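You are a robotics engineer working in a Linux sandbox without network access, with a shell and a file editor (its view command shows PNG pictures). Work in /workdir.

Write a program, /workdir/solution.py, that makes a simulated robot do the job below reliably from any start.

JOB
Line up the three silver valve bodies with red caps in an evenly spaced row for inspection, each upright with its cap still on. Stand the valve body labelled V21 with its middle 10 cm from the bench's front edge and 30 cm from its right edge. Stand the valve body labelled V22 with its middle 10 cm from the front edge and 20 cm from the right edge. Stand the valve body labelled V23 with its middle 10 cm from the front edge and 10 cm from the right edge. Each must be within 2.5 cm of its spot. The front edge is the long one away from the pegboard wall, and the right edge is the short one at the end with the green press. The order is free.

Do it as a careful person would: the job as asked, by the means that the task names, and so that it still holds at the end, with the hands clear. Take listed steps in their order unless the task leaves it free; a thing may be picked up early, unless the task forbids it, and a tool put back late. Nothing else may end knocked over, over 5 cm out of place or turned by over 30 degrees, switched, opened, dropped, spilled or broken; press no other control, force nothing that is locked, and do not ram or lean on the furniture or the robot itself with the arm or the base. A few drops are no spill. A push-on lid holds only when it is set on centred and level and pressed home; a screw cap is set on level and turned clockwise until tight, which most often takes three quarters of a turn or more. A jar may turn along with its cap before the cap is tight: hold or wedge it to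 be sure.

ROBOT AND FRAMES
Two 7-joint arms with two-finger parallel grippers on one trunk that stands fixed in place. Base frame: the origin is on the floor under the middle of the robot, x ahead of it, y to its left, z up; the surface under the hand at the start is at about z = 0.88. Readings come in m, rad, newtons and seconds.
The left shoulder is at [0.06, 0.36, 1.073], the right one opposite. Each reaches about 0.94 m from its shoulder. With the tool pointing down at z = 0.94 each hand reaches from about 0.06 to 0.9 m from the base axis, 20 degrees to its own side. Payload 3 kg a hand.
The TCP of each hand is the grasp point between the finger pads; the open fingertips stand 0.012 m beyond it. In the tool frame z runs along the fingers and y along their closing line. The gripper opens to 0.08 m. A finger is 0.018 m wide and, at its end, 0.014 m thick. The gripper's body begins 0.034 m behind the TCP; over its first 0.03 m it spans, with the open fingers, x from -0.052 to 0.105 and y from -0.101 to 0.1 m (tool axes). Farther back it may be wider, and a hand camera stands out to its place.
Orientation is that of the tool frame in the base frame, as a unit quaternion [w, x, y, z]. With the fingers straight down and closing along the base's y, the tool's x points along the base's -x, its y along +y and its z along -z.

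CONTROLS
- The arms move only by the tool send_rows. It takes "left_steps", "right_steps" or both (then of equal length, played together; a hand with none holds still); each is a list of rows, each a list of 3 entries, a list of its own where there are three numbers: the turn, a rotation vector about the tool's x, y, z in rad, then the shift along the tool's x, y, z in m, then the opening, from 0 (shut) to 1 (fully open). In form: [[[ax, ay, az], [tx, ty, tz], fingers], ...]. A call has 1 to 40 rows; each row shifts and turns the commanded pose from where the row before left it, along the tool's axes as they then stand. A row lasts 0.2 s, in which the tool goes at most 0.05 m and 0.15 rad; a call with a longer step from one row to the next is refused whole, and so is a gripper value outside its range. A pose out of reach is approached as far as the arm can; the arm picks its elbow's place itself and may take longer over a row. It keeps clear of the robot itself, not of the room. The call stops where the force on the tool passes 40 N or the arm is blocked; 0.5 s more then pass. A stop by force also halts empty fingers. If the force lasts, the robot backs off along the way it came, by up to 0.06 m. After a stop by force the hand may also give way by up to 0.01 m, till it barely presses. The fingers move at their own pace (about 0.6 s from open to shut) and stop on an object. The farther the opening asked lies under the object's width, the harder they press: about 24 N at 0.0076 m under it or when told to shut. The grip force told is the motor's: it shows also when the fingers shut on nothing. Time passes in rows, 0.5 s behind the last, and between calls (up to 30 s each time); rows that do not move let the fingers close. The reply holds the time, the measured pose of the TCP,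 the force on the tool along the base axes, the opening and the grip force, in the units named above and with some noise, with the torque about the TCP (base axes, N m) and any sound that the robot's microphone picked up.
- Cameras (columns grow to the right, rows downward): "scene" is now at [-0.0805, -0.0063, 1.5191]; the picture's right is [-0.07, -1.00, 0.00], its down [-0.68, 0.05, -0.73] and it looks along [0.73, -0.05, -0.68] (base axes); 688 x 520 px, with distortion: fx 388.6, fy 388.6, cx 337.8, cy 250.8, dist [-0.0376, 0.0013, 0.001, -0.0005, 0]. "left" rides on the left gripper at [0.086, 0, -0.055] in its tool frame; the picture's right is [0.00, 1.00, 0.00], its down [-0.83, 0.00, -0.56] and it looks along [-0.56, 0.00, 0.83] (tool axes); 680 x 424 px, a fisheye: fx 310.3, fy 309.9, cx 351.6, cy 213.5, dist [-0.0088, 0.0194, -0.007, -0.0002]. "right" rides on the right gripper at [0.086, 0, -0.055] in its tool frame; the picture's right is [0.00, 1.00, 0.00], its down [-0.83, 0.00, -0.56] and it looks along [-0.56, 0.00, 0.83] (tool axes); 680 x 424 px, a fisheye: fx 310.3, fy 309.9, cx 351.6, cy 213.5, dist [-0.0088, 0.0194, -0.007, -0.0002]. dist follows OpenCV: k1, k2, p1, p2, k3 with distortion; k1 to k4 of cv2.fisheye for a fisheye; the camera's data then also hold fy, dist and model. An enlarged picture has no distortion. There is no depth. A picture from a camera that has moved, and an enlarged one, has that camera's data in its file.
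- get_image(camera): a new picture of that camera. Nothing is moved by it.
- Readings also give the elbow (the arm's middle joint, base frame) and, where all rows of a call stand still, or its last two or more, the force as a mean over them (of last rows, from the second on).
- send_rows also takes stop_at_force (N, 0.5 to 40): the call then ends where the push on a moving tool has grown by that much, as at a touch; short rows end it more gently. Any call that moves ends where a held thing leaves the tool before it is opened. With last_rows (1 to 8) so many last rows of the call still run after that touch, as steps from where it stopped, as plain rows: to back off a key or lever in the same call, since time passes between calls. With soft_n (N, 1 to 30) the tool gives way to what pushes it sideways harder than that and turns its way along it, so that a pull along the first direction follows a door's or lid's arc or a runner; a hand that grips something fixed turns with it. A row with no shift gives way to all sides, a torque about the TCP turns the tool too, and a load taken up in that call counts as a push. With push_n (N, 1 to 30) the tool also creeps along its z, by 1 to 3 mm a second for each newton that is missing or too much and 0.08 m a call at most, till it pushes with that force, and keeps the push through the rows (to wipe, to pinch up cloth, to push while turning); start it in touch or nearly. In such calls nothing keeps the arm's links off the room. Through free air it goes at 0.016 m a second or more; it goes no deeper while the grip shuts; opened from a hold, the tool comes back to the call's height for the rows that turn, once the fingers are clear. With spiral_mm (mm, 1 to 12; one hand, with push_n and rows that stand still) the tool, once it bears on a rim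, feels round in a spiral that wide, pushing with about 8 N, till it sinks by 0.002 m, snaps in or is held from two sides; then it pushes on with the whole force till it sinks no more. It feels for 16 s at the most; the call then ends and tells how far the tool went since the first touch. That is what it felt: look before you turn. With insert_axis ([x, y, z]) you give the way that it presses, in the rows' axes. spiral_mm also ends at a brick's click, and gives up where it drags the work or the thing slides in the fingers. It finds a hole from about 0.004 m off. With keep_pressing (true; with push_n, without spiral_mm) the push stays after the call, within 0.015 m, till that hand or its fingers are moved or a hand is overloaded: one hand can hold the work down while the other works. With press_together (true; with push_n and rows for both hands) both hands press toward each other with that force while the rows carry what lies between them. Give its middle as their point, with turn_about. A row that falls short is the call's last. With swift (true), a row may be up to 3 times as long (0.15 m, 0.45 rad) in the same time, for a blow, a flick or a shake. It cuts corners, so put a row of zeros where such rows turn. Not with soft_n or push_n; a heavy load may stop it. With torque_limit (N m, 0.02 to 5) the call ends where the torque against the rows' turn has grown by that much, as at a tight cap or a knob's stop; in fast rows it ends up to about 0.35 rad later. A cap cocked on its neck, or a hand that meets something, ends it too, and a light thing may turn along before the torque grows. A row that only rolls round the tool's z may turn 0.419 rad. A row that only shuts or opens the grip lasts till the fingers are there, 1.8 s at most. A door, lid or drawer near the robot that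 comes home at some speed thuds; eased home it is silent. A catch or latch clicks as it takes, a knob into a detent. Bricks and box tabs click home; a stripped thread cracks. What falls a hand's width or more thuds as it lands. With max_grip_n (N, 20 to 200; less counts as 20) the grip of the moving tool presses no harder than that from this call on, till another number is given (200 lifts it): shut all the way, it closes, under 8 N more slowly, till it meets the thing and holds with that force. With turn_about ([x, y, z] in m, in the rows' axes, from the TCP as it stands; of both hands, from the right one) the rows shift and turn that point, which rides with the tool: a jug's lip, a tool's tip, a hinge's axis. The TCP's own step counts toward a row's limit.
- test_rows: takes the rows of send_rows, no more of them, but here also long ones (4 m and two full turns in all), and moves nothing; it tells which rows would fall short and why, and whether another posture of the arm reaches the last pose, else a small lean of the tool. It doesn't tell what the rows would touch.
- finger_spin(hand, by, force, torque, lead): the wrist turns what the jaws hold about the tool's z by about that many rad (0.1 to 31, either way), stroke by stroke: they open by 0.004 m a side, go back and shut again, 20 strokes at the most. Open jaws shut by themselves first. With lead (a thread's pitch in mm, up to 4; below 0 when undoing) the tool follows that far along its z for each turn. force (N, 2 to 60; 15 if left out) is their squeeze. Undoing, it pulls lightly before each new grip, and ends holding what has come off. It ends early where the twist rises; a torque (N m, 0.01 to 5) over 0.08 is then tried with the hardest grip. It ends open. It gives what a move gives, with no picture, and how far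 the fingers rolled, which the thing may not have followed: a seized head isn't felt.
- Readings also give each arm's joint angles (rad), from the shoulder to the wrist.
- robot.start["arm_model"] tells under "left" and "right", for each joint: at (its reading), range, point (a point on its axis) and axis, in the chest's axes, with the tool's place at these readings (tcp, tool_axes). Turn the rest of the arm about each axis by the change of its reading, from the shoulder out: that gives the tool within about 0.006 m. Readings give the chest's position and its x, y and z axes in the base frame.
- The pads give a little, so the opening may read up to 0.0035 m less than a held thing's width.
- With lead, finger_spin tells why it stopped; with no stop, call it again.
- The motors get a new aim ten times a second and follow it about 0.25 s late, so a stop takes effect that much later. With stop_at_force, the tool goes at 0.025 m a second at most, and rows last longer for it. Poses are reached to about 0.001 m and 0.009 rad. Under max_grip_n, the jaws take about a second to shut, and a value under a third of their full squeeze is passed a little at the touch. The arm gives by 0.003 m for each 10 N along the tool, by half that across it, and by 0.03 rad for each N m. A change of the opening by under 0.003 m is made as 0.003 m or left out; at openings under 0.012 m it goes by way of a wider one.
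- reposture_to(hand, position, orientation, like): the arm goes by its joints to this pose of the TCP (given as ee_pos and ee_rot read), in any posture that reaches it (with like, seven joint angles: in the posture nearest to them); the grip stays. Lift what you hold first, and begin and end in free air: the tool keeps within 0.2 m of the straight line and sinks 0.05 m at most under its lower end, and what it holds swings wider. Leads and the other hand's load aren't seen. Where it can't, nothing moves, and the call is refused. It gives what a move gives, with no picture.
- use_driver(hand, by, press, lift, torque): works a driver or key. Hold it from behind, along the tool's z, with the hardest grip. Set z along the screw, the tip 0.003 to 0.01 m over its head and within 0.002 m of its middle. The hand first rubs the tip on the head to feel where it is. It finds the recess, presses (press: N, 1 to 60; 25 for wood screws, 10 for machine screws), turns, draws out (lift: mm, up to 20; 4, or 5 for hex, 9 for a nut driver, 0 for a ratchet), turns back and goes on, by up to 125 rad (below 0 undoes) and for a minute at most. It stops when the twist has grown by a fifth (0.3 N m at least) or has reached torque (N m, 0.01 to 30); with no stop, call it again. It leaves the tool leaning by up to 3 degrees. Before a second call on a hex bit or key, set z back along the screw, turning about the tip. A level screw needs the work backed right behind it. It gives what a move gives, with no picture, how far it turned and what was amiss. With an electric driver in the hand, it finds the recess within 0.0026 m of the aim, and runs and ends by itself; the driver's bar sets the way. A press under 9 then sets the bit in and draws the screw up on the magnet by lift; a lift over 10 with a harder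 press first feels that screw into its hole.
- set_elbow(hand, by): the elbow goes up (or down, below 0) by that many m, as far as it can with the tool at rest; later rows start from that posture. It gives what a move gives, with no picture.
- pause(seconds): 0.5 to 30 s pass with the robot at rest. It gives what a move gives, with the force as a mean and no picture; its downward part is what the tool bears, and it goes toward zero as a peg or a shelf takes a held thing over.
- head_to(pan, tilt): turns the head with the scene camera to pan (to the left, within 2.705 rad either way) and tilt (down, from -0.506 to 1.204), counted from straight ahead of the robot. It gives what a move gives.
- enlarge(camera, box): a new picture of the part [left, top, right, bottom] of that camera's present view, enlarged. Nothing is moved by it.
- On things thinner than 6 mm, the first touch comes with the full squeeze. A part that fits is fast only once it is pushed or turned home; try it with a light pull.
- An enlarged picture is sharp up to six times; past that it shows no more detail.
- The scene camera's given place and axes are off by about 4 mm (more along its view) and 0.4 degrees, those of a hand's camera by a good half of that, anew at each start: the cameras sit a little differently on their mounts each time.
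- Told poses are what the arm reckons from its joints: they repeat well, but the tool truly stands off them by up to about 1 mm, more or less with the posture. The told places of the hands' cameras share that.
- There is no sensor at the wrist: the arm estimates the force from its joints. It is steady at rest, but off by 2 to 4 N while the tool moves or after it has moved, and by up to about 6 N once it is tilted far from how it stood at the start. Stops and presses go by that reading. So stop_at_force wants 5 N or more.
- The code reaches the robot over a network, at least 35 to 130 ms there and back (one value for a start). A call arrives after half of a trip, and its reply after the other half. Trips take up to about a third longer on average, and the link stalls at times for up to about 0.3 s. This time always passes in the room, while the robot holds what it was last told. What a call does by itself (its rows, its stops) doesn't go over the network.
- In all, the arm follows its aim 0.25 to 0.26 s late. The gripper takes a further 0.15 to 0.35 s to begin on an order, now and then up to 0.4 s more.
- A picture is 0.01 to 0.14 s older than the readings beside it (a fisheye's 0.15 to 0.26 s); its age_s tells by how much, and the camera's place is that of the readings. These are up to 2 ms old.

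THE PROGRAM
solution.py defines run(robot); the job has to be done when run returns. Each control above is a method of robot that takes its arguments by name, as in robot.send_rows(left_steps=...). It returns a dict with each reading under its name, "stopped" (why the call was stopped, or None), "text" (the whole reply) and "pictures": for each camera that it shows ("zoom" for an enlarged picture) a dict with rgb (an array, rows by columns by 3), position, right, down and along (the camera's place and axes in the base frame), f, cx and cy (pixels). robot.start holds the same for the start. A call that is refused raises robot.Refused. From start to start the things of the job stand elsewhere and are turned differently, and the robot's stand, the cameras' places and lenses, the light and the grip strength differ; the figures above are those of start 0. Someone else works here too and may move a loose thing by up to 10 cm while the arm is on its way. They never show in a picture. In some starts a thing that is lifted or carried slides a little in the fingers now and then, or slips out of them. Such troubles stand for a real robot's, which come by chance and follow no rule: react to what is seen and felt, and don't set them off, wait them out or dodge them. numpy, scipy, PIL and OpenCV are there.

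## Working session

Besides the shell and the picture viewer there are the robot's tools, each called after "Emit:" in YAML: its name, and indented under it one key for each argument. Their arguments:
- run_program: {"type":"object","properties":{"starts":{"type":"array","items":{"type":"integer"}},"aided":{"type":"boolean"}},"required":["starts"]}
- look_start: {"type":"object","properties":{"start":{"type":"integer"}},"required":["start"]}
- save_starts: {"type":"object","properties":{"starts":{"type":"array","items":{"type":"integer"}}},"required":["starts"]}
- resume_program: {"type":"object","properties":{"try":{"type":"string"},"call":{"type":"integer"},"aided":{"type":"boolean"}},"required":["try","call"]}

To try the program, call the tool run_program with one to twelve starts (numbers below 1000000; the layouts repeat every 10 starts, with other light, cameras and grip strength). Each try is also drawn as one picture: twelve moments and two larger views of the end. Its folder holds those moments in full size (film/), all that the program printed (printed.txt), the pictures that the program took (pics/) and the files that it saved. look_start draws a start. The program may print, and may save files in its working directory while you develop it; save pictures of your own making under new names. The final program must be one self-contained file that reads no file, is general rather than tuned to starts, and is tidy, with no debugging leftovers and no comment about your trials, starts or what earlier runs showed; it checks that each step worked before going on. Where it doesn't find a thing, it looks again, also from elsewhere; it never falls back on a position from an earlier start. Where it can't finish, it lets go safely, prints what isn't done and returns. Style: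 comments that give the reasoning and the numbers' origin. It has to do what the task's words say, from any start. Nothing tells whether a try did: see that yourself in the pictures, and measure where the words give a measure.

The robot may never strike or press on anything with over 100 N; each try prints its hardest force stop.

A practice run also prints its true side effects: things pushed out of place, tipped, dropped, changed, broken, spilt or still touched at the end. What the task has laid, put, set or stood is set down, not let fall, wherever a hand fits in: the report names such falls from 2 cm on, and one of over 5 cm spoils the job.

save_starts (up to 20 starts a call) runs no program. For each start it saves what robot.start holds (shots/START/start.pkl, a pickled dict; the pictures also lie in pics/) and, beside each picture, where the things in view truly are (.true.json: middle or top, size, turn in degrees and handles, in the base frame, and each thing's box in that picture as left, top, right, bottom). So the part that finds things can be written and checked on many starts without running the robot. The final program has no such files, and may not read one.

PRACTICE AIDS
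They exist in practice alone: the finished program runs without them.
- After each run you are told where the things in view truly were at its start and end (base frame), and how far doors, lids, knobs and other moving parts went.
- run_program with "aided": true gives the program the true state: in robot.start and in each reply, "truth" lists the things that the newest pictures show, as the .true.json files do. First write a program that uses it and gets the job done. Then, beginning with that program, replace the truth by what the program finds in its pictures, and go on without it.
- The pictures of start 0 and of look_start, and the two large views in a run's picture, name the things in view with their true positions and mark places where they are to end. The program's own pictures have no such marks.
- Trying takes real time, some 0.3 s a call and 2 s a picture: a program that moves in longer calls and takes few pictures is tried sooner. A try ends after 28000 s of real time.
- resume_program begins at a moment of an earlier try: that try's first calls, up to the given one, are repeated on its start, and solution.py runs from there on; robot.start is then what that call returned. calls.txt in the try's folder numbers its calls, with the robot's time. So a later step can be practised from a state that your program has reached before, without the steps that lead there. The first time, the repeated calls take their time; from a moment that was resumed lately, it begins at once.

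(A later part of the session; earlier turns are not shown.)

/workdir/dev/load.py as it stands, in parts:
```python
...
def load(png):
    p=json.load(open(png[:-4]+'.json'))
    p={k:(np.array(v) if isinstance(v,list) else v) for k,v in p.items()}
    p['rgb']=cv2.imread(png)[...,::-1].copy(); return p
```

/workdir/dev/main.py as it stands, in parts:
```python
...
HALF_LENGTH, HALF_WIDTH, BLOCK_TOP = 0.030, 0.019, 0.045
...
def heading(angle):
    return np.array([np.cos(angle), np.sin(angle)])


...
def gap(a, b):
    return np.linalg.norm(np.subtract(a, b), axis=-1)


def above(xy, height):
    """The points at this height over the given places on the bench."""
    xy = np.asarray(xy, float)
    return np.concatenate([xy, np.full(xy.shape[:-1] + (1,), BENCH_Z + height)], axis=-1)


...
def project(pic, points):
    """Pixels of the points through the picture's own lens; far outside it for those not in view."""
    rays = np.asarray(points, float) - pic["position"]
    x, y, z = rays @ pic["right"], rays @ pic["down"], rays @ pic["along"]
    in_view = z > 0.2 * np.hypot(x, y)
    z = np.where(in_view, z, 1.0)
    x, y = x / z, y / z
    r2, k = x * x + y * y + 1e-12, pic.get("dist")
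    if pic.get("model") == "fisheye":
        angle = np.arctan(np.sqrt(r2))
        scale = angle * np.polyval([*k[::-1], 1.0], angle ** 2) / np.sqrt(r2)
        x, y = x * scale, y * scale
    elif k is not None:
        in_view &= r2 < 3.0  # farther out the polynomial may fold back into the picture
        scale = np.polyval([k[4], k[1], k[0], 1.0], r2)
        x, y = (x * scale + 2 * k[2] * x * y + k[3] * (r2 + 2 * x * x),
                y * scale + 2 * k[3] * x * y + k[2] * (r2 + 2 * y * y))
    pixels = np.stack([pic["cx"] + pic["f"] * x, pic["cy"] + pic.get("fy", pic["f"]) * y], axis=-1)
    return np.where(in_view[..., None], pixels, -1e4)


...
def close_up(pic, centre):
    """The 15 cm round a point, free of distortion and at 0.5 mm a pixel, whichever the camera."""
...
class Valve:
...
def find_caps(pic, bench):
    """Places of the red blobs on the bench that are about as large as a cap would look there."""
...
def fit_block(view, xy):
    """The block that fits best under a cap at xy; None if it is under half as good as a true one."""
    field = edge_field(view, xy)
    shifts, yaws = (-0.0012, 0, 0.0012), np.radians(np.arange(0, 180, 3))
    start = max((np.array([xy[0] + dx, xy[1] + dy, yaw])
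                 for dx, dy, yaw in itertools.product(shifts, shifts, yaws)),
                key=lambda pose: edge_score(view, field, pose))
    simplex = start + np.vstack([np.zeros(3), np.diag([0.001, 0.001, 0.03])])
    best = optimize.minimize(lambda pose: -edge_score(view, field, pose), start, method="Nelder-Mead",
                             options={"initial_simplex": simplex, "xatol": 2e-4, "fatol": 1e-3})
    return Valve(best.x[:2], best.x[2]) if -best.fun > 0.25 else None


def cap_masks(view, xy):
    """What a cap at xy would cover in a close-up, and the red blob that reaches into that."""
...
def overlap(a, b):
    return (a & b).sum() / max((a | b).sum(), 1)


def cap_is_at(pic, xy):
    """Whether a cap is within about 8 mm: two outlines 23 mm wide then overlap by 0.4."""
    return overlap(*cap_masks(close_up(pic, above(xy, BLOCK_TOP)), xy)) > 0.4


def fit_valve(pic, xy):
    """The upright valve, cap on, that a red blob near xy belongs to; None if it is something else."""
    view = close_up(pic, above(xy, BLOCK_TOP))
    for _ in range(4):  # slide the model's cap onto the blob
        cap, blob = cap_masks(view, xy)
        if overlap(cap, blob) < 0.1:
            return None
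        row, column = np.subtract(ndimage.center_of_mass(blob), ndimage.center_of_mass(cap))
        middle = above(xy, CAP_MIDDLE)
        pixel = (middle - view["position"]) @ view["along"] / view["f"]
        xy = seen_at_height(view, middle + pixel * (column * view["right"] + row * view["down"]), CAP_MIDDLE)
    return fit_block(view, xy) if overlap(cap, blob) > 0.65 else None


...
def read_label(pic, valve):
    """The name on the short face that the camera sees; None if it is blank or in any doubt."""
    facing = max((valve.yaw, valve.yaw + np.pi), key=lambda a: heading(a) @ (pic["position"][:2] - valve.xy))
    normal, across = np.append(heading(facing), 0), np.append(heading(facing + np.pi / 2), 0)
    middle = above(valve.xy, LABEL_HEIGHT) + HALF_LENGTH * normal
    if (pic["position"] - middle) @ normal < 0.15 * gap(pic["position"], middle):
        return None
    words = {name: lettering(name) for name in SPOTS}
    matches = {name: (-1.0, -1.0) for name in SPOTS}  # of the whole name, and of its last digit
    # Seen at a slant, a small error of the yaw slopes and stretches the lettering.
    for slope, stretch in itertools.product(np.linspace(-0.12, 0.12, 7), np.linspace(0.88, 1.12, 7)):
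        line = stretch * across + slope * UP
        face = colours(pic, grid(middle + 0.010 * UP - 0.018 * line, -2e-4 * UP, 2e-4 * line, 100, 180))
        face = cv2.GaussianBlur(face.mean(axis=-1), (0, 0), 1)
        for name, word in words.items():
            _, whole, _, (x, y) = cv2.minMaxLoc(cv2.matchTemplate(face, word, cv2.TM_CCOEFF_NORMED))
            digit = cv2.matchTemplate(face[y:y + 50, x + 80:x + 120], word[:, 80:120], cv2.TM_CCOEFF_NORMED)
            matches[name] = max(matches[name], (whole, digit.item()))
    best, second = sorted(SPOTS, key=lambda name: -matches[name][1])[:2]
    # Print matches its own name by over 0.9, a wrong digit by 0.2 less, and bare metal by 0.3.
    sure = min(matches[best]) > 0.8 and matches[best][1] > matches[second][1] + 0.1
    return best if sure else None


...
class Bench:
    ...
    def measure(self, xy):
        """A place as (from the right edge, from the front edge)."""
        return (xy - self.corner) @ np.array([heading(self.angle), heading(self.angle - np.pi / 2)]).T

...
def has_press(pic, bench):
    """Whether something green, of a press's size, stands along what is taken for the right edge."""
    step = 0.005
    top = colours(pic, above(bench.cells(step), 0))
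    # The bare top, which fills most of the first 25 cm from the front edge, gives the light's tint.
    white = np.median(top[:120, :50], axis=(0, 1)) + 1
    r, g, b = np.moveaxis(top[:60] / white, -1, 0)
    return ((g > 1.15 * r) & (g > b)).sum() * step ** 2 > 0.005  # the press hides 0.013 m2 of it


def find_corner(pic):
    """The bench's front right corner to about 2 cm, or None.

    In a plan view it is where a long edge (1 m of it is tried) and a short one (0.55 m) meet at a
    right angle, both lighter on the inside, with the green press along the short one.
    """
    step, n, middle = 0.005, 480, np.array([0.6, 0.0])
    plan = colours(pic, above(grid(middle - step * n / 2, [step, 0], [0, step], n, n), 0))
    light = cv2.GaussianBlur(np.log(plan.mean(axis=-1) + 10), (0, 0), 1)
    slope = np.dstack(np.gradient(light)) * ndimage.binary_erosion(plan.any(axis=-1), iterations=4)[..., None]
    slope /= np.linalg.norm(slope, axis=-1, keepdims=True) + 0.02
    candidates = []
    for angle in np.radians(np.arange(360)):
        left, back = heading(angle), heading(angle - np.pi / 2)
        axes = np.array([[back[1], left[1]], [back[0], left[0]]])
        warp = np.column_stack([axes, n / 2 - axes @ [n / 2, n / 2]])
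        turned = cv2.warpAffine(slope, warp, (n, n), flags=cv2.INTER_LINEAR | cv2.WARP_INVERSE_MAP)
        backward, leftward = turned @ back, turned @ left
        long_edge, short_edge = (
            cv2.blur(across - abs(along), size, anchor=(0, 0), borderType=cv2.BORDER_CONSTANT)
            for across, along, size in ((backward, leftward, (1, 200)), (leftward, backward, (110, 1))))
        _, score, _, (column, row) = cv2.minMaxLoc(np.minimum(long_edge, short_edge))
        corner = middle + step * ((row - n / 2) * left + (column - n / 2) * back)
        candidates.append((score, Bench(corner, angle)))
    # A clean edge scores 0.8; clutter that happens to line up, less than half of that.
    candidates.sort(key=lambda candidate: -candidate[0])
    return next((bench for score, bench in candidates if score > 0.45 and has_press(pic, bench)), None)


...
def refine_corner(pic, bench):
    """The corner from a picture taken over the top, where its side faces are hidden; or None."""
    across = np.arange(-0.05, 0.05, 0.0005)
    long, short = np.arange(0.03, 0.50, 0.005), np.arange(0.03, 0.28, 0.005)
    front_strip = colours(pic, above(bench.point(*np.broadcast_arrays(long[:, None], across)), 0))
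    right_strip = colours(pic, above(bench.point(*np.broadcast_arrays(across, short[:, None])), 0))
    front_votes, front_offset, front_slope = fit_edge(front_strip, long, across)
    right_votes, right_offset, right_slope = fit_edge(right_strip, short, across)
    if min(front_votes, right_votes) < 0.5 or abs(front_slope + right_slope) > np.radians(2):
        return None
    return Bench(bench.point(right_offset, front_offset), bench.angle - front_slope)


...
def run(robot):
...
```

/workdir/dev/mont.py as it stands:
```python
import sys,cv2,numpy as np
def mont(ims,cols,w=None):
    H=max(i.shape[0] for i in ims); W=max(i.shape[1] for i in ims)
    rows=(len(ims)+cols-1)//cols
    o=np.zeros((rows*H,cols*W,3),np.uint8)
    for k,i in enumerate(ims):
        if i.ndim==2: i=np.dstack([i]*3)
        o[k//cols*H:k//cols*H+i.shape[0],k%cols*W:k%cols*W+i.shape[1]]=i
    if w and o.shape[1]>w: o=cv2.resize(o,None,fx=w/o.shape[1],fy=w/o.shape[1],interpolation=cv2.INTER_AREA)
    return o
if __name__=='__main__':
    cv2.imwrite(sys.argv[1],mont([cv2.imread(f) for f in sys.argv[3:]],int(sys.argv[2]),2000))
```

```bash
cd /workdir && cat dev/load.py && nproc && cat > dev/margins.py <<'E'
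import sys, glob, json, os, numpy as np, cv2
from multiprocessing import Pool
sys.path.insert(0, '/workdir/dev')
from load import load
src = open('/workdir/dev/main.py').read()
def rep(a, b):
    global src
    assert src.count(a) == 1, a
    src = src.replace(a, b)
rep("    return Valve(best.x[:2], best.x[2]) if", "    L['edge'] = -best.fun\n    return Valve(best.x[:2], best.x[2]) if")
rep("    return fit_block(view, xy) if overlap", "    L['ov'] = overlap(cap, blob)\n    return fit_block(view, xy) if overlap")
rep("    sure = min(", "    L['lab'] = (min(matches[best]), matches[best][1] - matches[second][1])\n    sure = min(")
rep("    return ((g > 1.15 * r)", "    L['press'] = ((g > 1.15 * r) & (g > b)).sum() * step ** 2\n    return ((g > 1.15 * r)")
rep("    return next((bench for score", "    L['corner'] = candidates[0][0]\n    return next((bench for score")
rep("    if min(front_votes, right_votes) < 0.5", "    L['votes'] = (front_votes, right_votes, np.degrees(front_slope + right_slope))\n    if min(front_votes, right_votes) < 0.5")
import types
M = types.ModuleType('M'); sys.modules['M'] = M; L = M.L = {}
exec(src, M.__dict__)
def one(run):
    cv2.setNumThreads(1)
    files = [f for f in sorted(glob.glob(run + '/pics/*.png')) if not os.path.basename(f).startswith('000')]
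    out = dict(run=run[-12:], sov=[], sedge=[], hov=[], hedge=[], slab=[], hlab=[], cap=[], rej=[])
    bench = M.find_corner(load(files[0])); out['corner'] = L['corner']; out['press'] = L['press']
    bench = M.refine_corner(load(files[1]), bench); out['votes'] = L['votes']
    last = None
    for f in files[2:]:
        pic = load(f); kind = f[:-4].split('_')[-1]
        if kind == 'scene':
            last = 's'; caps = M.find_caps(pic, bench)
        elif kind == 'left':
            last = 'h'
            if pic['position'][2] < 1.07:
                R = np.column_stack([-0.83 * pic['down'] - 0.56 * pic['along'], pic['right'], -0.56 * pic['down'] + 0.83 * pic['along']])
                tcp = pic['position'] - R @ M.HAND_CAMERA
                out['cap'].append(M.overlap(*M.cap_masks(M.close_up(pic, M.above(tcp[:2], M.BLOCK_TOP)), tcp[:2])))
            caps = M.find_caps(pic, bench)
        else:
            if not caps: continue
            xy = min(caps, key=lambda c: np.linalg.norm(M.project(pic, M.above(c, 0.04)) - np.array(pic['rgb'].shape[1::-1]) / 2))
            L.clear(); v = M.fit_valve(pic, xy)
            if v:
                out[last + 'ov'].append(L['ov']); out[last + 'edge'].append(L['edge'])
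                M.read_label(pic, v)
                if 'lab' in L: out[last + 'lab'].append(L['lab'])
            else:
                out['rej'].append((os.path.basename(f), np.round(bench.measure(xy), 2).tolist(), round(L.get('ov', 0), 2), round(L.get('edge', 0), 2)))
    return out
if __name__ == '__main__':
    runs = [r for a in sys.argv[1:] for r in sorted(glob.glob('/workdir/runs/%s_start*' % a))]
    with Pool(4) as p:
        for o in p.imap(one, runs):
            mn = lambda k: np.round(np.min(o[k], axis=0), 2) if o[k] else None
            rej = o['rej']
            print(o['run'], 'corner %.2f press %.3f' % (o['corner'], o['press']), 'votes', np.round(o['votes'], 2), 'scene', mn('sov'), mn('sedge'), mn('slab'), 'hand', mn('hov'), mn('hedge'), mn('hlab'), 'cap', mn('cap'), 'rej', len(rej), max([r[2] for r in rej], default=0), max([r[3] for r in rej], default=0), sorted({tuple(np.round(r[1],1)) for r in rej})[:3].__repr__().replace('np.float64',''), flush=True)
E
time python3 dev/margins.py 010 018
```

```text
import json,cv2,numpy as np
def load(png):
    p=json.load(open(png[:-4]+'.json'))
    p={k:(np.array(v) if isinstance(v,list) else v) for k,v in p.items()}
    p['rgb']=cv2.imread(png)[...,::-1].copy(); return p
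2
010_start200 corner 0.83 press 0.011 votes [0.86 0.78 0.69] scene 0.92 0.42 [0.94 0.18] hand 0.93 0.47 [0.92 0.22] cap 0.71 rej 6 0.42 0 [((0.5), (0.4))]
010_start201 corner 0.82 press 0.012 votes [ 0.81  0.79 -0.11] scene 0.93 0.36 [0.91 0.2 ] hand 0.93 0.48 [0.9  0.19] cap 0.57 rej 6 0.4 0 [((0.4), (0.4))]
010_start202 corner 0.84 press 0.012 votes [0.73 0.76 0.  ] scene 0.92 0.44 [0.92 0.22] hand 0.91 0.47 [0.92 0.22] cap 0.88 rej 5 0.42 0 [((0.4), (0.4))]
010_start203 corner 0.80 press 0.011 votes [ 0.86  0.87 -0.11] scene 0.91 0.44 [0.92 0.2 ] hand 0.91 0.47 [0.93 0.2 ] cap 0.86 rej 5 0.42 0 [((0.5), (0.4))]
010_start204 corner 0.79 press 0.012 votes [ 0.85  0.81 -0.57] scene 0.94 0.46 [0.91 0.2 ] hand 0.92 0.48 [0.91 0.22] cap 0.66 rej 5 0.41 0 [((0.4), (0.4))]
010_start205 corner 0.84 press 0.010 votes [0.84 0.82 1.15] scene 0.92 0.4 [0.93 0.17] hand 0.94 0.5 [0.94 0.22] cap 0.74 rej 6 0.42 0 [((0.4), (0.4))]
010_start206 corner 0.81 press 0.011 votes [0.87 0.84 1.03] scene 0.96 0.38 [0.9  0.19] hand 0.91 0.48 [0.92 0.19] cap 0.8 rej 6 0.41 0 [((0.4), (0.4))]
010_start207 corner 0.78 press 0.012 votes [ 0.86  0.87 -0.34] scene 0.92 0.44 [0.92 0.21] hand 0.96 0.49 [0.93 0.22] cap 0.59 rej 8 0.4 0 [((0.4), (0.4))]
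010_start208 corner 0.84 press 0.011 votes [ 0.79  0.84 -0.34] scene 0.92 0.47 [0.95 0.21] hand 0.9 0.46 [0.94 0.19] cap 0.83 rej 5 0.43 0 [((0.5), (0.4))]
010_start209 corner 0.83 press 0.011 votes [ 0.85  0.87 -0.11] scene 0.93 0.42 [0.93 0.18] hand 0.93 0.47 [0.9  0.22] cap 0.77 rej 5 0.42 0 [((0.4), (0.4))]
010_start211 corner 0.85 press 0.011 votes [0.83 0.87 0.  ] scene 0.93 0.38 [0.94 0.19] hand 0.93 0.48 [0.92 0.23] cap 0.75 rej 5 0.42 0 [((0.4), (0.4))]
010_start215 corner 0.84 press 0.010 votes [0.81 0.78 0.23] scene 0.92 0.42 [0.94 0.21] hand 0.89 0.46 [0.92 0.22] cap 0.83 rej 5 0.42 0 [((0.4), (0.4)), ((0.5), (0.4))]
018_start300 corner 0.79 press 0.012 votes [ 0.84  0.83 -0.46] scene 0.95 0.42 [0.91 0.18] hand 0.9 0.5 [0.92 0.22] cap 0.84 rej 5 0.4 0 [((0.4), (0.4))]
018_start301 corner 0.79 press 0.013 votes [ 0.79  0.77 -0.57] scene 0.93 0.38 [0.91 0.19] hand 0.9 0.43 [0.94 0.2 ] cap 0.74 rej 3 0.39 0 [((0.4), (0.4))]
018_start302 corner 0.84 press 0.012 votes [ 0.8   0.85 -0.57] scene 0.92 0.44 [0.93 0.2 ] hand 0.93 0.42 [0.9  0.21] cap 0.67 rej 7 0.41 0 [((0.4), (0.4))]
018_start303 corner 0.82 press 0.012 votes [ 0.86  0.82 -0.8 ] scene 0.92 0.44 [0.94 0.19] hand 0.95 0.45 [0.89 0.22] cap 0.66 rej 9 0.43 0 [((0.4), (0.4))]
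018_start304 corner 0.81 press 0.013 votes [0.86 0.84 0.34] scene 0.92 0.46 [0.9  0.19] hand 0.96 0.5 [0.88 0.22] cap 0.66 rej 7 0.41 0 [((0.4), (0.4))]
018_start305 corner 0.82 press 0.012 votes [0.81 0.76 0.23] scene 0.89 0.44 [0.93 0.2 ] hand 0.89 0.48 [0.93 0.22] cap 0.74 rej 5 0.41 0 [((0.4), (0.4))]
018_start306 corner 0.82 press 0.011 votes [0.76 0.81 0.  ] scene 0.94 0.41 [0.93 0.2 ] hand 0.96 0.51 [0.93 0.23] cap 0.62 rej 5 0.42 0 [((0.5), (0.4))]
018_start307 corner 0.83 press 0.011 votes [0.83 0.8  0.11] scene 0.91 0.43 [0.92 0.2 ] hand 0.92 0.43 [0.93 0.21] cap 0.82 rej 12 0.41 0 [((0.4), (0.4))]
018_start308 corner 0.77 press 0.012 votes [0.78 0.83 0.34] scene 0.92 0.47 [0.93 0.2 ] hand 0.93 0.47 [0.95 0.22] cap 0.76 rej 7 0.42 0 [((0.5), (0.4))]
018_start309 corner 0.80 press 0.013 votes [ 0.83  0.81 -0.34] scene 0.93 0.44 [0.91 0.21] hand 0.97 0.47 [0.93 0.23] cap 0.49 rej 5 0.4 0 [((0.4), (0.4))]
018_start317 corner 0.83 press 0.012 votes [0.78 0.8  0.11] scene 0.93 0.48 [0.93 0.2 ] hand 0.93 0.43 [0.92 0.21] cap 0.65 rej 5 0.42 0 [((0.4), (0.4))]
018_start327 corner 0.83 press 0.010 votes [ 0.84  0.79 -0.23] scene 0.91 0.42 [0.94 0.19] hand 0.95 0.52 [0.9  0.22] cap 0.58 rej 5 0.44 0 [((0.5), (0.4))]
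real	3m25.524s
user	5m56.444s
sys	0m10.662s
```

```bash
cd /workdir && cat > dev/t_cap4.py <<'E'
import sys, glob, os, re, numpy as np, cv2
sys.path.insert(0, '/workdir/dev')
from load import load
import main as M
from mont import mont
from scipy import ndimage
res = []
for run in sorted(glob.glob('/workdir/runs/018_start*')):
    poses = [np.array(re.search(r'pos=\[([^\]]*)\]', l).group(1).split(), float) for l in open(run + '/log.txt') if ' pause ' in l]
    files = [f for f in sorted(glob.glob(run + '/pics/*_left.png'))][1:]
    assert len(poses) == len(files)
    row = []
    for p, f in zip(poses, files):
        if p[2] < 1.0:
            pic = load(f); view = M.close_up(pic, M.above(p[:2], M.BLOCK_TOP))
            cap, blob = M.cap_masks(view, p[:2])
            d = np.subtract(ndimage.center_of_mass(blob), ndimage.center_of_mass(cap)) * 0.5
            res.append((M.overlap(cap, blob), f, p[2], view, cap, blob, d)); row.append('%.2f' % res[-1][0])
    print(run[-8:], ' '.join(row))
res.sort(key=lambda r: r[0])
ims = []
for ov, f, z, view, cap, blob, d in res[:6]:
    print('%.2f' % ov, f[-26:], z, np.round(d, 1))
    im = view['rgb'].astype(np.uint8)[..., ::-1].copy()
    for m, c in ((cap, (0, 255, 0)), (blob, (255, 255, 0))):
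        cv2.drawContours(im, cv2.findContours(m.astype(np.uint8), cv2.RETR_LIST, cv2.CHAIN_APPROX_NONE)[0], -1, c, 1)
    ims.append(im)
cv2.imwrite('/workdir/dev/cap4.png', mont(ims, 3))
E
python3 dev/t_cap4.py
```

```text
start300 0.87 0.83 0.89 0.86 0.83 0.87
start301 0.88 0.86 0.81 0.74 0.83 0.84
start302 0.91 0.76 0.83 0.74 0.85 0.82 0.84 0.69 0.89 0.81
start303 0.85 0.77 0.85 0.75 0.86 0.66 0.86 0.72 0.81 0.75 0.89 0.78 0.86 0.74
start304 0.84 0.67 0.91 0.72 0.92 0.68 0.95 0.68 0.89 0.70
start305 0.79 0.75 0.87 0.75 0.84 0.84
start306 0.81 0.64 0.88 0.63 0.89 0.70
start307 0.93 0.89 0.94 0.88 0.85 0.81 0.85 0.85 0.89 0.89 0.89 0.85 0.91 0.88 0.92 0.83 0.92 0.90 0.91 0.90
start308 0.85 0.80 0.94 0.81 0.90 0.82 0.92 0.80 0.88 0.80
start309 0.77 0.55 0.89 0.56 0.91 0.50
start317 0.90 0.84 0.92 0.63 0.92 0.73
start327 0.88 0.68 0.88 0.72 0.91 0.61
0.50 start309/pics/123_left.png 0.927 [-6.3  1.3]
0.55 start309/pics/037_left.png 0.9257 [-5.1  0.6]
0.56 start309/pics/075_left.png 0.9252 [-4.9  0.7]
0.61 start327/pics/113_left.png 0.9261 [-5.   0.7]
0.63 start306/pics/081_left.png 0.9265 [-4.9  0. ]
0.63 start317/pics/078_left.png 0.9262 [-2.1  3.1]
```

View /workdir/dev/cap4.png

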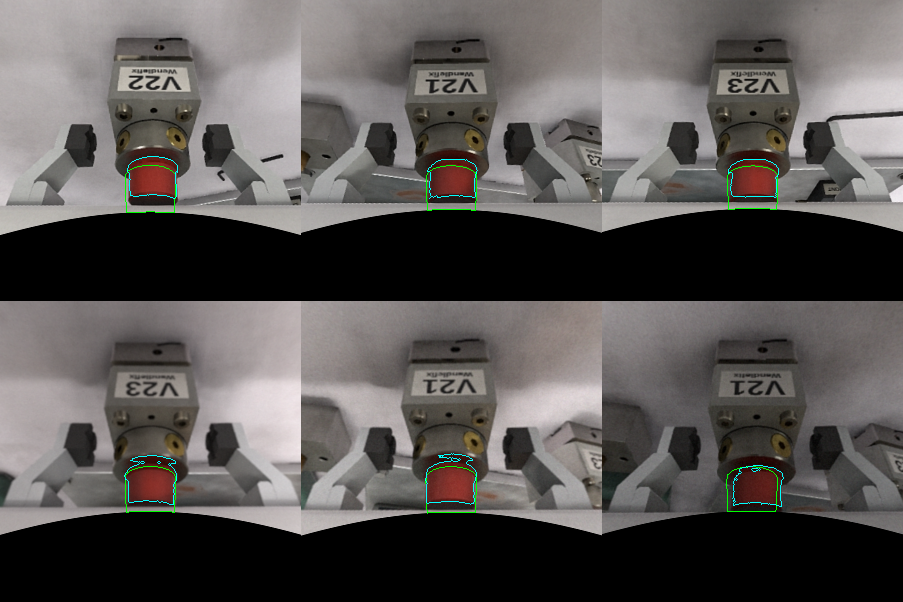

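```bash
cd /workdir && cat > dev/t_scene_err.py <<'E'
import sys, glob, os, json, numpy as np, cv2
sys.path.insert(0, '/workdir/dev')
from load import load
import main as M
# true valve places by layout, from the runs' reports (V21 first)
first = {0:(0.618,0.011),1:(0.650,0.0),2:(0.628,-0.05),3:(0.617,0.010),4:(0.549,0.031),5:(0.661,-0.017),6:(0.579,-0.070),7:(0.516,-0.092),8:(0.509,0.0),9:(0.607,0.0)}
top = {0:(1.188,0.438),4:(1.188,0.438),1:(1.223,0.474),2:(1.259,0.438),5:(1.223,0.403)}
seen = {}
for run in sorted(glob.glob('/workdir/runs/0*_start*')):
    n = int(run.split('start')[1]); k = n % 10
    if n in seen: continue
    fs = [f for f in sorted(glob.glob(run + '/pics/*_scene.png')) if not os.path.basename(f).startswith('000')]
    if len(fs) < 2: continue
    T = np.array(first[k]) + np.array([[0,0],[0.057,0.170],[0.099,0.057]])
    t = np.array(top.get(k, (1.153,0.403)))
    spot = np.array([0.354,-0.071]) + t - [1.188,0.438]
    b = M.Bench(spot - 0.1*M.heading(np.pi/4) - 0.1*M.heading(-np.pi/4), np.pi/4)
    caps = np.array(M.find_caps(load(fs[1]), b))
    if not len(caps): continue
    E = np.array([caps[M.gap(caps, p).argmin()] - p for p in T])
    seen[n] = E[M.gap(E, 0).argsort()[1]]
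print({n: np.round(e * 1000).astype(int).tolist() for n, e in seen.items()})
E = np.array(list(seen.values())); print(len(E), 'mean', E.mean(0), 'std', E.std(0), 'max', np.sort(M.gap(E, 0))[-5:])
E
python3 dev/t_scene_err.py
```

```text
{0: [0, -11], 1: [-126, 104], 2: [-58, 121], 3: [73, -148], 4: [-150, -16], 5: [-44, 7], 6: [-108, 107], 7: [-58, 125], 8: [-97, -53], 100: [-14, 1], 101: [-8, -6], 102: [-1, 2], 103: [1, 7], 104: [-10, -5], 105: [2, -4], 106: [-2, 8], 107: [8, -4], 108: [-17, -4], 109: [0, 6], 110: [6, 2], 111: [-7, -1], 112: [-2, -7], 113: [-3, -2], 200: [4, 5], 201: [5, -1], 202: [-1, -9], 203: [13, 13], 204: [1, -2], 205: [-2, 2], 206: [-7, 0], 207: [-6, 7], 208: [6, 3], 209: [2, 4], 211: [1, 0], 215: [5, -1], 300: [-2, -4], 301: [-1, -1], 302: [8, 6], 303: [4, 3], 304: [-3, 5], 305: [-9, -3], 306: [18, 2], 307: [-8, -6], 308: [5, 8], 309: [-4, -2], 317: [2, 3], 327: [11, -2]}
47 mean [-0.0121957   0.00550888] std [0.03819935 0.0405031 ] max [0.13747759 0.15126828 0.15198611 0.16359729 0.16521082]
```

```bash
cd /workdir && python3 - <<'E'
s = open('dev/main.py').read()
def rep(a, b, n=1):
    global s
    assert s.count(a) == n, (a, s.count(a))
    s = s.replace(a, b)
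rep('''    """Whether a cap is within about 8 mm: two outlines 23 mm wide then overlap by 0.4."""
    return overlap(*cap_masks(close_up(pic, above(xy, BLOCK_TOP)), xy)) > 0.4
''', '''    """Whether a cap is within about 11 mm: two outlines 23 mm wide then overlap by a quarter."""
    return overlap(*cap_masks(close_up(pic, above(xy, BLOCK_TOP)), xy)) > 0.25
''')
rep('''abs(front_slope + right_slope) > np.radians(2):''', '''abs(front_slope + right_slope) > np.radians(3):''')
open('dev/main.py', 'w').write(s)
E
cp dev/main.py solution.py
python3 - <<'E'
import glob, re, numpy as np
for f in sorted(glob.glob('/workdir/runs/0*/log.txt')):
    z=[float(re.search(r'pos=\[([^\]]*)\]', l).group(1).split()[2]) for l in open(f) if 'ask=0.0290' in l and 'pos=' in l]
    if z: print(f[14:26], 'max carry z %.3f'%max(z), end='; ')
E
echo; sed -n 515,660p dev/main.py
```

```text
007_start100 max carry z 0.957; 008_start104 max carry z 0.957; 008_start105 max carry z 0.957; 008_start106 max carry z 0.957; 008_start107 max carry z 0.957; 008_start108 max carry z 0.958; 008_start109 max carry z 0.957; 008_start110 max carry z 0.957; 008_start111 max carry z 0.959; 008_start112 max carry z 0.957; 008_start113 max carry z 0.957; 009_start0/l max carry z 1.018; 009_start1/l max carry z 0.957; 009_start2/l max carry z 0.958; 009_start3/l max carry z 0.957; 012_start207 max carry z 0.957; 018_start300 max carry z 0.957; 018_start301 max carry z 0.957; 018_start302 max carry z 0.957; 018_start303 max carry z 0.957; 018_start304 max carry z 0.957; 018_start305 max carry z 0.957; 018_start306 max carry z 0.957; 018_start307 max carry z 0.958; 018_start308 max carry z 0.957; 018_start309 max carry z 0.957; 018_start317 max carry z 0.957; 018_start327 max carry z 0.957; 
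    return np.column_stack([np.interp(stops, lengths, coordinate) for coordinate in way.T])


# ---------------------------------------------------------------------------------------------
# Moving

def tool_rotation(azimuth, pitch):
    """Fingers down with the camera toward the azimuth, then pitched to point toward that side."""
    return Rotation.from_euler("ZXY", [azimuth, np.pi, pitch])


def pitch_to_reach(xy, azimuth):
    """The least pitch that reaches a place. A pitch keeps the pads upright; a roll would not."""
    short = gap(xy, SHOULDER) - REACH
    if short <= 0:
        return 0.0
    outward = heading(azimuth) @ (xy - SHOULDER) / gap(xy, SHOULDER)
    return np.copysign(min(short / (REACH_PER_PITCH * abs(outward) + 1e-6), MAX_PITCH), outward)


def within_wrist_range(azimuth):
    """The same azimuth in the span that the last joint's limits leave, -40 to 280 degrees or so."""
    middle = np.radians(110)
    return middle + wrap(azimuth - middle)


class Arm:
    def __init__(self, robot, side):
        self.robot, self.side, self.reading = robot, side, robot.start
        self.asked_opening = MAX_OPENING
        self.azimuth, self.pitch = self.angles()

    @property
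    def position(self):
        return np.array(self.reading[self.side + "_ee_pos"])

    @property
    def height(self):
        return self.position[2] - BENCH_Z

    @property
    def rotation(self):
        return Rotation.from_quat(np.roll(self.reading[self.side + "_ee_rot"], -1))

    @property
    def opening(self):
        return self.reading[self.side + "_opening"]

    @property
    def squeeze(self):
        return self.reading[self.side + "_finger_force"]

    def angles(self):
        fingers, closing = self.rotation.apply([UP, [0, 1, 0]])
        azimuth = within_wrist_range(np.arctan2(closing[0], -closing[1]))
        return azimuth, np.arcsin(fingers[:2] @ heading(azimuth))

    def send(self, steps, **options):
        """Plays (turn, shift) steps, 40 to a call; False as soon as a call is stopped."""
        rows = [[list(map(float, turn)), list(map(float, shift)), self.asked_opening / MAX_OPENING]
                for turn, shift in steps]
        for first in range(0, len(rows), 40):
            self.reading = self.robot.send_rows(**{self.side + "_steps": rows[first:first + 40]}, **options)
            if self.reading["stopped"]:
                return False
        return True

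    def move(self, position, azimuth=None, pitch=None, step=0.03, stop_at=None):
        """Goes straight to a pose, `step` a row, turning on the way; True if it got there."""
        here, rotation = self.position, self.rotation
        start = np.array(self.angles())
        end = np.array([self.azimuth if azimuth is None else within_wrist_range(azimuth),
                        self.pitch if pitch is None else pitch])
        options = {}
        if stop_at:  # such moves go 5 mm in a row's time at most
            options["stop_at_force"], step = stop_at, min(step, 0.005)
        roll = (tool_rotation(*start).inv() * rotation).as_rotvec()  # taken out on the way
        turn = gap(end, start) + np.linalg.norm(roll)
        count = int(max(gap(position, here) / step, turn / min(0.12, 10 * step))) + 1
        steps = []
        for share in np.arange(1, count + 1) / count:
            after = tool_rotation(*(start + share * (end - start))) * Rotation.from_rotvec((1 - share) * roll)
            to_tool = rotation.inv()
            steps.append(((to_tool * after).as_rotvec(), to_tool.apply((position - here) / count)))
            rotation = after
        arrived = (self.send(steps, **options) and gap(self.position, position) < 0.006
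                   and (rotation.inv() * self.rotation).magnitude() < 0.04)
        self.azimuth, self.pitch = end if arrived else self.angles()
        return arrived

    def travel(self, position, azimuth, pitch):
        """Through free air. To fall short does no harm, as each picture tells its own pose."""
        self.move(position, azimuth, pitch, step=0.04)
        if self.reading["stopped"]:
            raise Stuck(f"the {self.side} arm met something in the air")

    def feel_way(self, position):
        """Slowly toward a place; False if the hand touched something."""
        self.move(position, stop_at=BUMP)
        return not self.reading["stopped"]

    def set_height(self, height, **options):
        return self.move(above(self.position[:2], height), **options)

    def rise(self):
        """Straight up to where the hand can travel."""
        if self.height < HOVER_HEIGHT - 0.01:
            self.set_height(HOVER_HEIGHT, step=0.02)

    def set_opening(self, width):
        self.asked_opening = width
        return self.send([(np.zeros(3), np.zeros(3))])

    def leave_start(self):
        """The hand may begin close to the press. It feels its way out: up first, else back first."""
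        start = self.position
        clear = above(start[:2] - [0.1, 0], TRAVEL_HEIGHT)
        for first_step in ([0, 0, 0.07], [-0.1, 0, 0]):
            if self.feel_way(start + first_step) and self.feel_way(clear):
                return
            self.feel_way(start)
        raise Stuck(f"the {self.side} hand found no free way from where it began")

    def park(self):
        """Beside its own shoulder, out of the other arm's way and of the scene camera's view."""
        if self.side == "right":  # back first, to pass in front of the press's lever
            self.travel(above([0.33, -0.33], TRAVEL_HEIGHT), np.pi, 0.0)
            self.travel(above([0.22, -0.55], TRAVEL_HEIGHT), np.radians(150), 0.0)
        else:
            self.travel(above([0.35, 0.55], TRAVEL_HEIGHT), np.pi, 0.0)


# ---------------------------------------------------------------------------------------------
# The job

class Job:
    # Pan and tilt: the bench ahead in the middle of the picture, then to either side of that.
    HEAD_POSES = [(0.05, 0.75), (0.45, 0.7), (-0.35, 0.7), (0.05, 1.0)]

    def __init__(self, robot):
        self.robot, self.arm = robot, Arm(robot, "left")
        self.bench = self.map = None
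        self.valves = []
        self.shift = np.zeros(2)  # from the scene camera's places to the hand camera's
        self.holding = False
        self.misses = 0  # failed grips in a row
```

```bash
cd /workdir && cat dev/scen.py | head -90 && (cat dev/main.py dev/dbg.py dev/scen.py; echo "PICS = False"; echo "CHOICE = {(0.5467,0.2316): swap, (0.6035,0.3148): hidden, (0.611,0.3323): crowded, (0.5444,0.23): mover}") > solution.py
```

```text
# ---- development scenarios ----
def put(job, name, place, turn, relative=False):
    """Stands a valve at bench coordinates (or shifted by them), its azimuth at front + turn."""
    goal = None
    for _ in range(8):
        job.survey()
        valve = next(v for v in job.valves if v.name == name)
        valve, _ = job.examine(valve.xy, job.choose_grip(valve)[0])
        if valve is None: continue
        if goal is None:
            goal = job.bench.point(*(job.bench.measure(valve.xy) * relative + np.array(place)))
        az, w = job.choose_grip(valve)
        way, lift, _ = job.map.route(valve.xy, goal, job.others(valve))
        if gap(goal, SHOULDER) > REACH:
            keep = globals()["pitch_to_reach"]; globals()["pitch_to_reach"] = lambda xy, a: keep(goal, job.bench.front + turn)
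            ok = job.pick(valve, az, w); globals()["pitch_to_reach"] = keep
        else:
            ok = job.pick(valve, az, w)
        if not ok:
            job.arm.rise(); continue
        ok = job.carry(way, lift, job.bench.front + turn)
        job.set_down(); job.release(); valve.xy, valve.by_hand = job.arm.position[:2], False
        job.arm.rise(); job.examine(valve.xy, job.arm.azimuth)
        if ok: return

def prelude(robot):
    job = Job(robot)
    for arm in (job.arm, Arm(robot, "right")):
        arm.leave_start(); arm.park()
    job.find_bench()
    return job

def restart(robot, job):
    job.arm.park(); robot.start = robot.pause(seconds=0.5); print("--- set up at t=%.0f" % robot.start["time"])
    Arm.leave_start = lambda self: None

R = np.radians
def swap(robot):
    job = prelude(robot)
    put(job, "V21", (0.21, 0.10), 0.3); put(job, "V22", (0.11, 0.11), -0.4); put(job, "V23", (0.29, 0.09), 0.0)
    restart(robot, job); _run(robot)

def hidden(robot):
    job = prelude(robot)
    put(job, "V21", (0, -0.02), R(-165), True); put(job, "V23", (0, -0.02), R(-160), True); put(job, "V22", (0, 0), R(-85), True)
    restart(robot, job); _run(robot)

def crowded(robot):
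    job = prelude(robot)
    put(job, "V21", (0.25, 0.12), R(90)); put(job, "V22", (0.34, 0.16), R(0))
    put(job, "V23", tuple(job.bench.measure(SHOULDER + 0.83 * heading(R(-15)))), R(10))
    restart(robot, job); _run(robot)

def mover(robot):
    count = [0]; look = Job.picture; busy = [False]
    def picture(self, camera):
        pic = look(self, camera)
        if busy[0] or camera != "left" or self.map is None or self.holding: return pic
        h = self.arm.height; target = min(self.valves, key=lambda v: gap(v.xy, self.arm.position[:2]))
        plan = None
        if count[0] == 0 and abs(h - HOVER_HEIGHT) < 0.01: plan = (target.name, (0.0, -0.05), 0.4)
        elif count[0] == 1 and abs(h - CLEAR_HEIGHT) < 0.01: plan = (target.name, (0.03, -0.01), -0.3)
        elif count[0] == 2 and abs(h - CLEAR_HEIGHT) < 0.01: plan = (target.name, (0.0, -0.035), 0.0)
        elif count[0] == 3 and abs(h - CLEAR_HEIGHT) < 0.01 and len(self.misplaced()) == 1:
            plan = (next(v.name for v in self.valves if v is not target), (0.03, 0.09), 0.5)
        if plan:
            busy[0] = True; count[0] += 1; print("--- someone moves", plan[0], plan[1])
            pose = self.arm.position, self.arm.azimuth, self.arm.pitch; asked = self.arm.asked_opening
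            other = Job(robot); other.bench, other.valves, other.shift = self.bench, [replace(v) for v in self.valves], self.shift
            other.arm = self.arm; self.arm.rise()
            put(other, plan[0], plan[1], plan[2], True)
            self.arm.asked_opening = asked
            self.arm.move(above(pose[0][:2], HOVER_HEIGHT), pose[1], pose[2]); self.arm.move(*pose); busy[0] = False
        return pic
    Job.picture = picture
    _run(robot)

def run(robot):
    k = CHOICE[min(CHOICE, key=lambda p: gap(p, robot.start["left_ee_pos"][:2]))]
    print("scenario", k.__name__); k(_Log(robot))
```

Emit:
run_program:
  starts: [0,1,2,3]
  aided: true

```text
start 0: the program ran to its end; ended at 413 s after 266 calls; force stops 0; side effects: none; picture: runs/019_start0/film.png
truly, at the start (base frame, m): dispensing valve body middle [0.618, 0.011, 0.916], turned -115.0 degrees; workbench top top [1.188, 0.438, 0.88], turned -135.0 degrees; dispensing valve body middle [0.675, 0.181, 0.916], turned -165.0 degrees; dispensing valve body middle [0.717, 0.068, 0.916], turned -135.0 degrees; press ram middle [0.619, -0.272, 1.043], slid to 0.0 (shut 0.0, open 0.026); press lever middle [0.621, -0.352, 1.164], turned to -0.0 degrees (shut 0.0, open 105.0); dust cap middle [0.675, 0.18, 0.948], turned -165.0 degrees; bronze bush middle [0.537, -0.156, 0.912], slid to 0.0 (shut 0.0, open 0.01); stem guide block middle [0.537, -0.156, 0.895], turned -141.0 degrees; bronze bush middle [0.601, -0.099, 0.912], slid to 0.0 (shut 0.0, open 0.01); stem guide block middle [0.601, -0.099, 0.895], turned -127.0 degrees; vent button middle [0.754, -0.159, 0.932], slid to -0.0 (shut 0.0, open 0.003); dust cap middle [0.619, 0.011, 0.948], turned -115.0 degrees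; dust cap middle [0.718, 0.067, 0.948], turned -135.0 degrees; test button middle [0.799, -0.113, 0.932], slid to -0.0 (shut 0.0, open 0.003); pressure regulator knob middle [0.881, -0.106, 1.094], turned to 0.0 degrees (shut 0.0, open 270.0)
truly, at the end (base frame, m): dispensing valve body middle [0.497, 0.073, 0.916], turned -135.0 degrees; workbench top top [1.188, 0.438, 0.88], turned -135.0 degrees; dispensing valve body middle [0.425, 0.004, 0.916], turned -135.0 degrees; dispensing valve body middle [0.354, -0.066, 0.916], turned -135.0 degrees
truly, parts that move: press ram slides from 0 (shut) to 26 (open) mm: 0 at the start, 0 to 0 on the way, 0 at the end; press lever turns from 0 (shut) to 105 (open) degrees: -0 at the start, -0 to -0 on the way, -0 at the end; bronze bush slides from 0 (shut) to 10 (open) mm: 0 at the start, 0 to 0 on the way, 0 at the end; vent button slides from 0 (shut) to 3 (open) mm: -0 at the start, -0 to -0 on the way, -0 at the end; test button slides from 0 (shut) to 3 (open) mm: -0 at the start, -0 to -0 on the way, -0 at the end; pressure regulator knob turns from 0 (shut) to 270 (open) degrees: 0 at the start, 0 to 0 on the way, 0 at the end; tester power switch turns from -25 (shut) to 25 (open) degrees: -25 at the start, -25 to -25 on the way, -25 at the end; top tool cabinet drawer slides from 0 (shut) to 475 (open) mm: 0 at the start, 0 to 0 on the way, 0 at the end
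scenario swap
--- set up at t=199
V21: in place, 30.2 cm from the right edge and 10.0 cm from the front edge
V22: in place, 20.2 cm from the right edge and 9.8 cm from the front edge
V23: in place, 10.2 cm from the right edge and 9.8 cm from the front edge

start 1: the program ran to its end; ended at 395 s after 239 calls; force stops 0; side effects: none; picture: runs/019_start1/film.png
truly, at the start (base frame, m): dispensing valve body middle [0.65, 0.0, 0.916], turned -115.0 degrees; workbench top top [1.223, 0.474, 0.88], turned -135.0 degrees; dispensing valve body middle [0.707, 0.17, 0.916], turned -165.0 degrees; dispensing valve body middle [0.749, 0.057, 0.916], turned -135.0 degrees; press ram middle [0.654, -0.237, 1.043], slid to 0.0 (shut 0.0, open 0.026); press lever middle [0.656, -0.317, 1.164], turned to -0.0 degrees (shut 0.0, open 105.0); bronze bush middle [0.569, -0.166, 0.912], slid to 0.0 (shut 0.0, open 0.01); dust cap middle [0.707, 0.17, 0.948], turned -165.0 degrees; stem guide block middle [0.569, -0.166, 0.895], turned -141.0 degrees; bronze bush middle [0.633, -0.11, 0.912], slid to 0.0 (shut 0.0, open 0.01); stem guide block middle [0.633, -0.11, 0.895], turned -127.0 degrees; dust cap middle [0.651, 0.0, 0.948], turned -115.0 degrees; vent button middle [0.789, -0.123, 0.932], slid to -0.0 (shut 0.0, open 0.003); dust cap middle [0.75, 0.057, 0.948], turned -135.0 degrees; hex key middle [0.866, 0.166, 0.881], turned -130.0 degrees; test button middle [0.835, -0.078, 0.932], slid to -0.0 (shut 0.0, open 0.003)
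truly, at the end (base frame, m): dispensing valve body middle [0.529, 0.104, 0.916], turned 45.0 degrees; workbench top top [1.223, 0.474, 0.88], turned -135.0 degrees; dispensing valve body middle [0.456, 0.035, 0.916], turned -135.0 degrees; dispensing valve body middle [0.386, -0.037, 0.916], turned 45.0 degrees
truly, parts that move: press ram slides from 0 (shut) to 26 (open) mm: 0 at the start, 0 to 0 on the way, 0 at the end; press lever turns from 0 (shut) to 105 (open) degrees: -0 at the start, -0 to -0 on the way, -0 at the end; bronze bush slides from 0 (shut) to 10 (open) mm: 0 at the start, 0 to 0 on the way, 0 at the end; vent button slides from 0 (shut) to 3 (open) mm: -0 at the start, -0 to -0 on the way, -0 at the end; test button slides from 0 (shut) to 3 (open) mm: -0 at the start, -0 to -0 on the way, -0 at the end; pressure regulator knob turns from 0 (shut) to 270 (open) degrees: 0 at the start, 0 to 0 on the way, 0 at the end; tester power switch turns from -25 (shut) to 25 (open) degrees: -25 at the start, -25 to -25 on the way, -25 at the end; clamp pad slides from 0 (shut) to 3 (open) mm: -0 at the start, -0 to -0 on the way, -0 at the end
scenario hidden
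--- set up at t=177
V21: in place, 29.9 cm from the right edge and 10.0 cm from the front edge
V22: in place, 19.8 cm from the right edge and 9.9 cm from the front edge
V23: in place, 9.8 cm from the right edge and 9.9 cm from the front edge

start 2: the program ran to its end; ended at 494 s after 332 calls; force stops 0; side effects: none; picture: runs/019_start2/film.png
truly, at the start (base frame, m): dispensing valve body middle [0.628, -0.05, 0.916], turned -115.0 degrees; workbench top top [1.259, 0.438, 0.88], turned -135.0 degrees; dispensing valve body middle [0.685, 0.12, 0.916], turned -165.0 degrees; dispensing valve body middle [0.727, 0.007, 0.916], turned -135.0 degrees; press ram middle [0.689, -0.272, 1.043], slid to 0.0 (shut 0.0, open 0.026); press lever middle [0.692, -0.352, 1.164], turned to -0.0 degrees (shut 0.0, open 105.0); bronze bush middle [0.547, -0.216, 0.912], slid to 0.0 (shut 0.0, open 0.01); stem guide block middle [0.547, -0.216, 0.895], turned -141.0 degrees; bronze bush middle [0.611, -0.16, 0.912], slid to 0.0 (shut 0.0, open 0.01); stem guide block middle [0.611, -0.16, 0.895], turned -127.0 degrees; dust cap middle [0.629, -0.05, 0.948], turned -115.0 degrees; dust cap middle [0.685, 0.12, 0.948], turned -165.0 degrees; vent button middle [0.825, -0.159, 0.932], slid to -0.0 (shut 0.0, open 0.003); dust cap middle [0.728, 0.006, 0.948], turned -135.0 degrees; test button middle [0.87, -0.113, 0.932], slid to -0.0 (shut 0.0, open 0.003); pressure regulator knob middle [0.952, -0.106, 1.094], turned to 0.0 degrees (shut 0.0, open 270.0)
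truly, at the end (base frame, m): dispensing valve body middle [0.566, 0.071, 0.916], turned 45.0 degrees; workbench top top [1.259, 0.438, 0.88], turned -135.0 degrees; dispensing valve body middle [0.495, 0.001, 0.916], turned -135.0 degrees; dispensing valve body middle [0.425, -0.069, 0.916], turned -134.0 degrees
truly, parts that move: press ram slides from 0 (shut) to 26 (open) mm: 0 at the start, 0 to 0 on the way, 0 at the end; press lever turns from 0 (shut) to 105 (open) degrees: -0 at the start, -0 to -0 on the way, -0 at the end; bronze bush slides from 0 (shut) to 10 (open) mm: 0 at the start, 0 to 0 on the way, 0 at the end; vent button slides from 0 (shut) to 3 (open) mm: -0 at the start, -0 to -0 on the way, -0 at the end; test button slides from 0 (shut) to 3 (open) mm: -0 at the start, -0 to -0 on the way, -0 at the end; pressure regulator knob turns from 0 (shut) to 270 (open) degrees: 0 at the start, 0 to 0 on the way, 0 at the end; air valve lever turns from 0 (shut) to 90 (open) degrees: 0 at the start, 0 to 0 on the way, 0 at the end; tester power switch turns from -25 (shut) to 25 (open) degrees: -25 at the start, -25 to -25 on the way, -25 at the end
scenario crowded
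--- set up at t=197
V23: it slipped or met something on the way
V22: it slipped or met something on the way
V21: in place, 29.9 cm from the right edge and 9.9 cm from the front edge
V22: in place, 20.0 cm from the right edge and 9.9 cm from the front edge
V23: in place, 10.1 cm from the right edge and 10.0 cm from the front edge

start 3: the program ran to its end; ended at 504 s after 319 calls; force stops 0; side effects: none; picture: runs/019_start3/film.png
truly, at the start (base frame, m): dispensing valve body middle [0.617, 0.01, 0.916], turned -115.0 degrees; workbench top top [1.153, 0.403, 0.88], turned -135.0 degrees; dispensing valve body middle [0.674, 0.18, 0.916], turned -165.0 degrees; dispensing valve body middle [0.716, 0.066, 0.916], turned -135.0 degrees; press ram middle [0.583, -0.307, 1.043], slid to 0.0 (shut 0.0, open 0.026); press lever middle [0.586, -0.388, 1.164], turned to -0.0 degrees (shut 0.0, open 105.0); dust cap middle [0.674, 0.179, 0.948], turned -165.0 degrees; bronze bush middle [0.536, -0.157, 0.912], slid to 0.0 (shut 0.0, open 0.01); stem guide block middle [0.536, -0.157, 0.895], turned -141.0 degrees; bronze bush middle [0.6, -0.1, 0.912], slid to 0.0 (shut 0.0, open 0.01); dust cap middle [0.617, 0.009, 0.948], turned -115.0 degrees; stem guide block middle [0.6, -0.1, 0.895], turned -127.0 degrees; dust cap middle [0.716, 0.066, 0.948], turned -135.0 degrees; vent button middle [0.719, -0.194, 0.932], slid to -0.0 (shut 0.0, open 0.003); test button middle [0.764, -0.149, 0.932], slid to -0.0 (shut 0.0, open 0.003); pressure regulator knob middle [0.846, -0.141, 1.094], turned to 0.0 degrees (shut 0.0, open 270.0)
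truly, at the end (base frame, m): dispensing valve body middle [0.455, 0.033, 0.916], turned -135.0 degrees; workbench top top [1.153, 0.403, 0.88], turned -135.0 degrees; dispensing valve body middle [0.385, -0.038, 0.916], turned -135.0 degrees; dispensing valve body middle [0.315, -0.109, 0.916], turned -135.0 degrees; press lever middle [0.586, -0.388, 1.164], turned to -0.0 degrees (shut 0.0, open 105.0)
truly, parts that move: press ram slides from 0 (shut) to 26 (open) mm: 0 at the start, 0 to 0 on the way, 0 at the end; press lever turns from 0 (shut) to 105 (open) degrees: -0 at the start, -0 to -0 on the way, -0 at the end; bronze bush slides from 0 (shut) to 10 (open) mm: 0 at the start, 0 to 0 on the way, 0 at the end; vent button slides from 0 (shut) to 3 (open) mm: -0 at the start, -0 to -0 on the way, -0 at the end; test button slides from 0 (shut) to 3 (open) mm: -0 at the start, -0 to -0 on the way, -0 at the end; pressure regulator knob turns from 0 (shut) to 270 (open) degrees: 0 at the start, 0 to 0 on the way, 0 at the end; tester power switch turns from -25 (shut) to 25 (open) degrees: -25 at the start, -25 to -25 on the way, -25 at the end; clamp pad slides from 0 (shut) to 3 (open) mm: -0 at the start, -0 to -0 on the way, -0 at the end
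scenario mover
--- someone moves V22 (0.0, -0.05)
--- someone moves V22 (0.03, -0.01)
V22: no good grip; looking again
--- someone moves V23 (0.0, -0.035)
V23: no good grip; looking again
--- someone moves V23 (0.03, 0.09)
V21: in place, 30.0 cm from the right edge and 9.9 cm from the front edge
V22: in place, 19.9 cm from the right edge and 10.2 cm from the front edge
V23: in place, 9.8 cm from the right edge and 10.2 cm from the front edge
```

```bash
cd /workdir && cp dev/main.py solution.py
```

```text
(no output)
```

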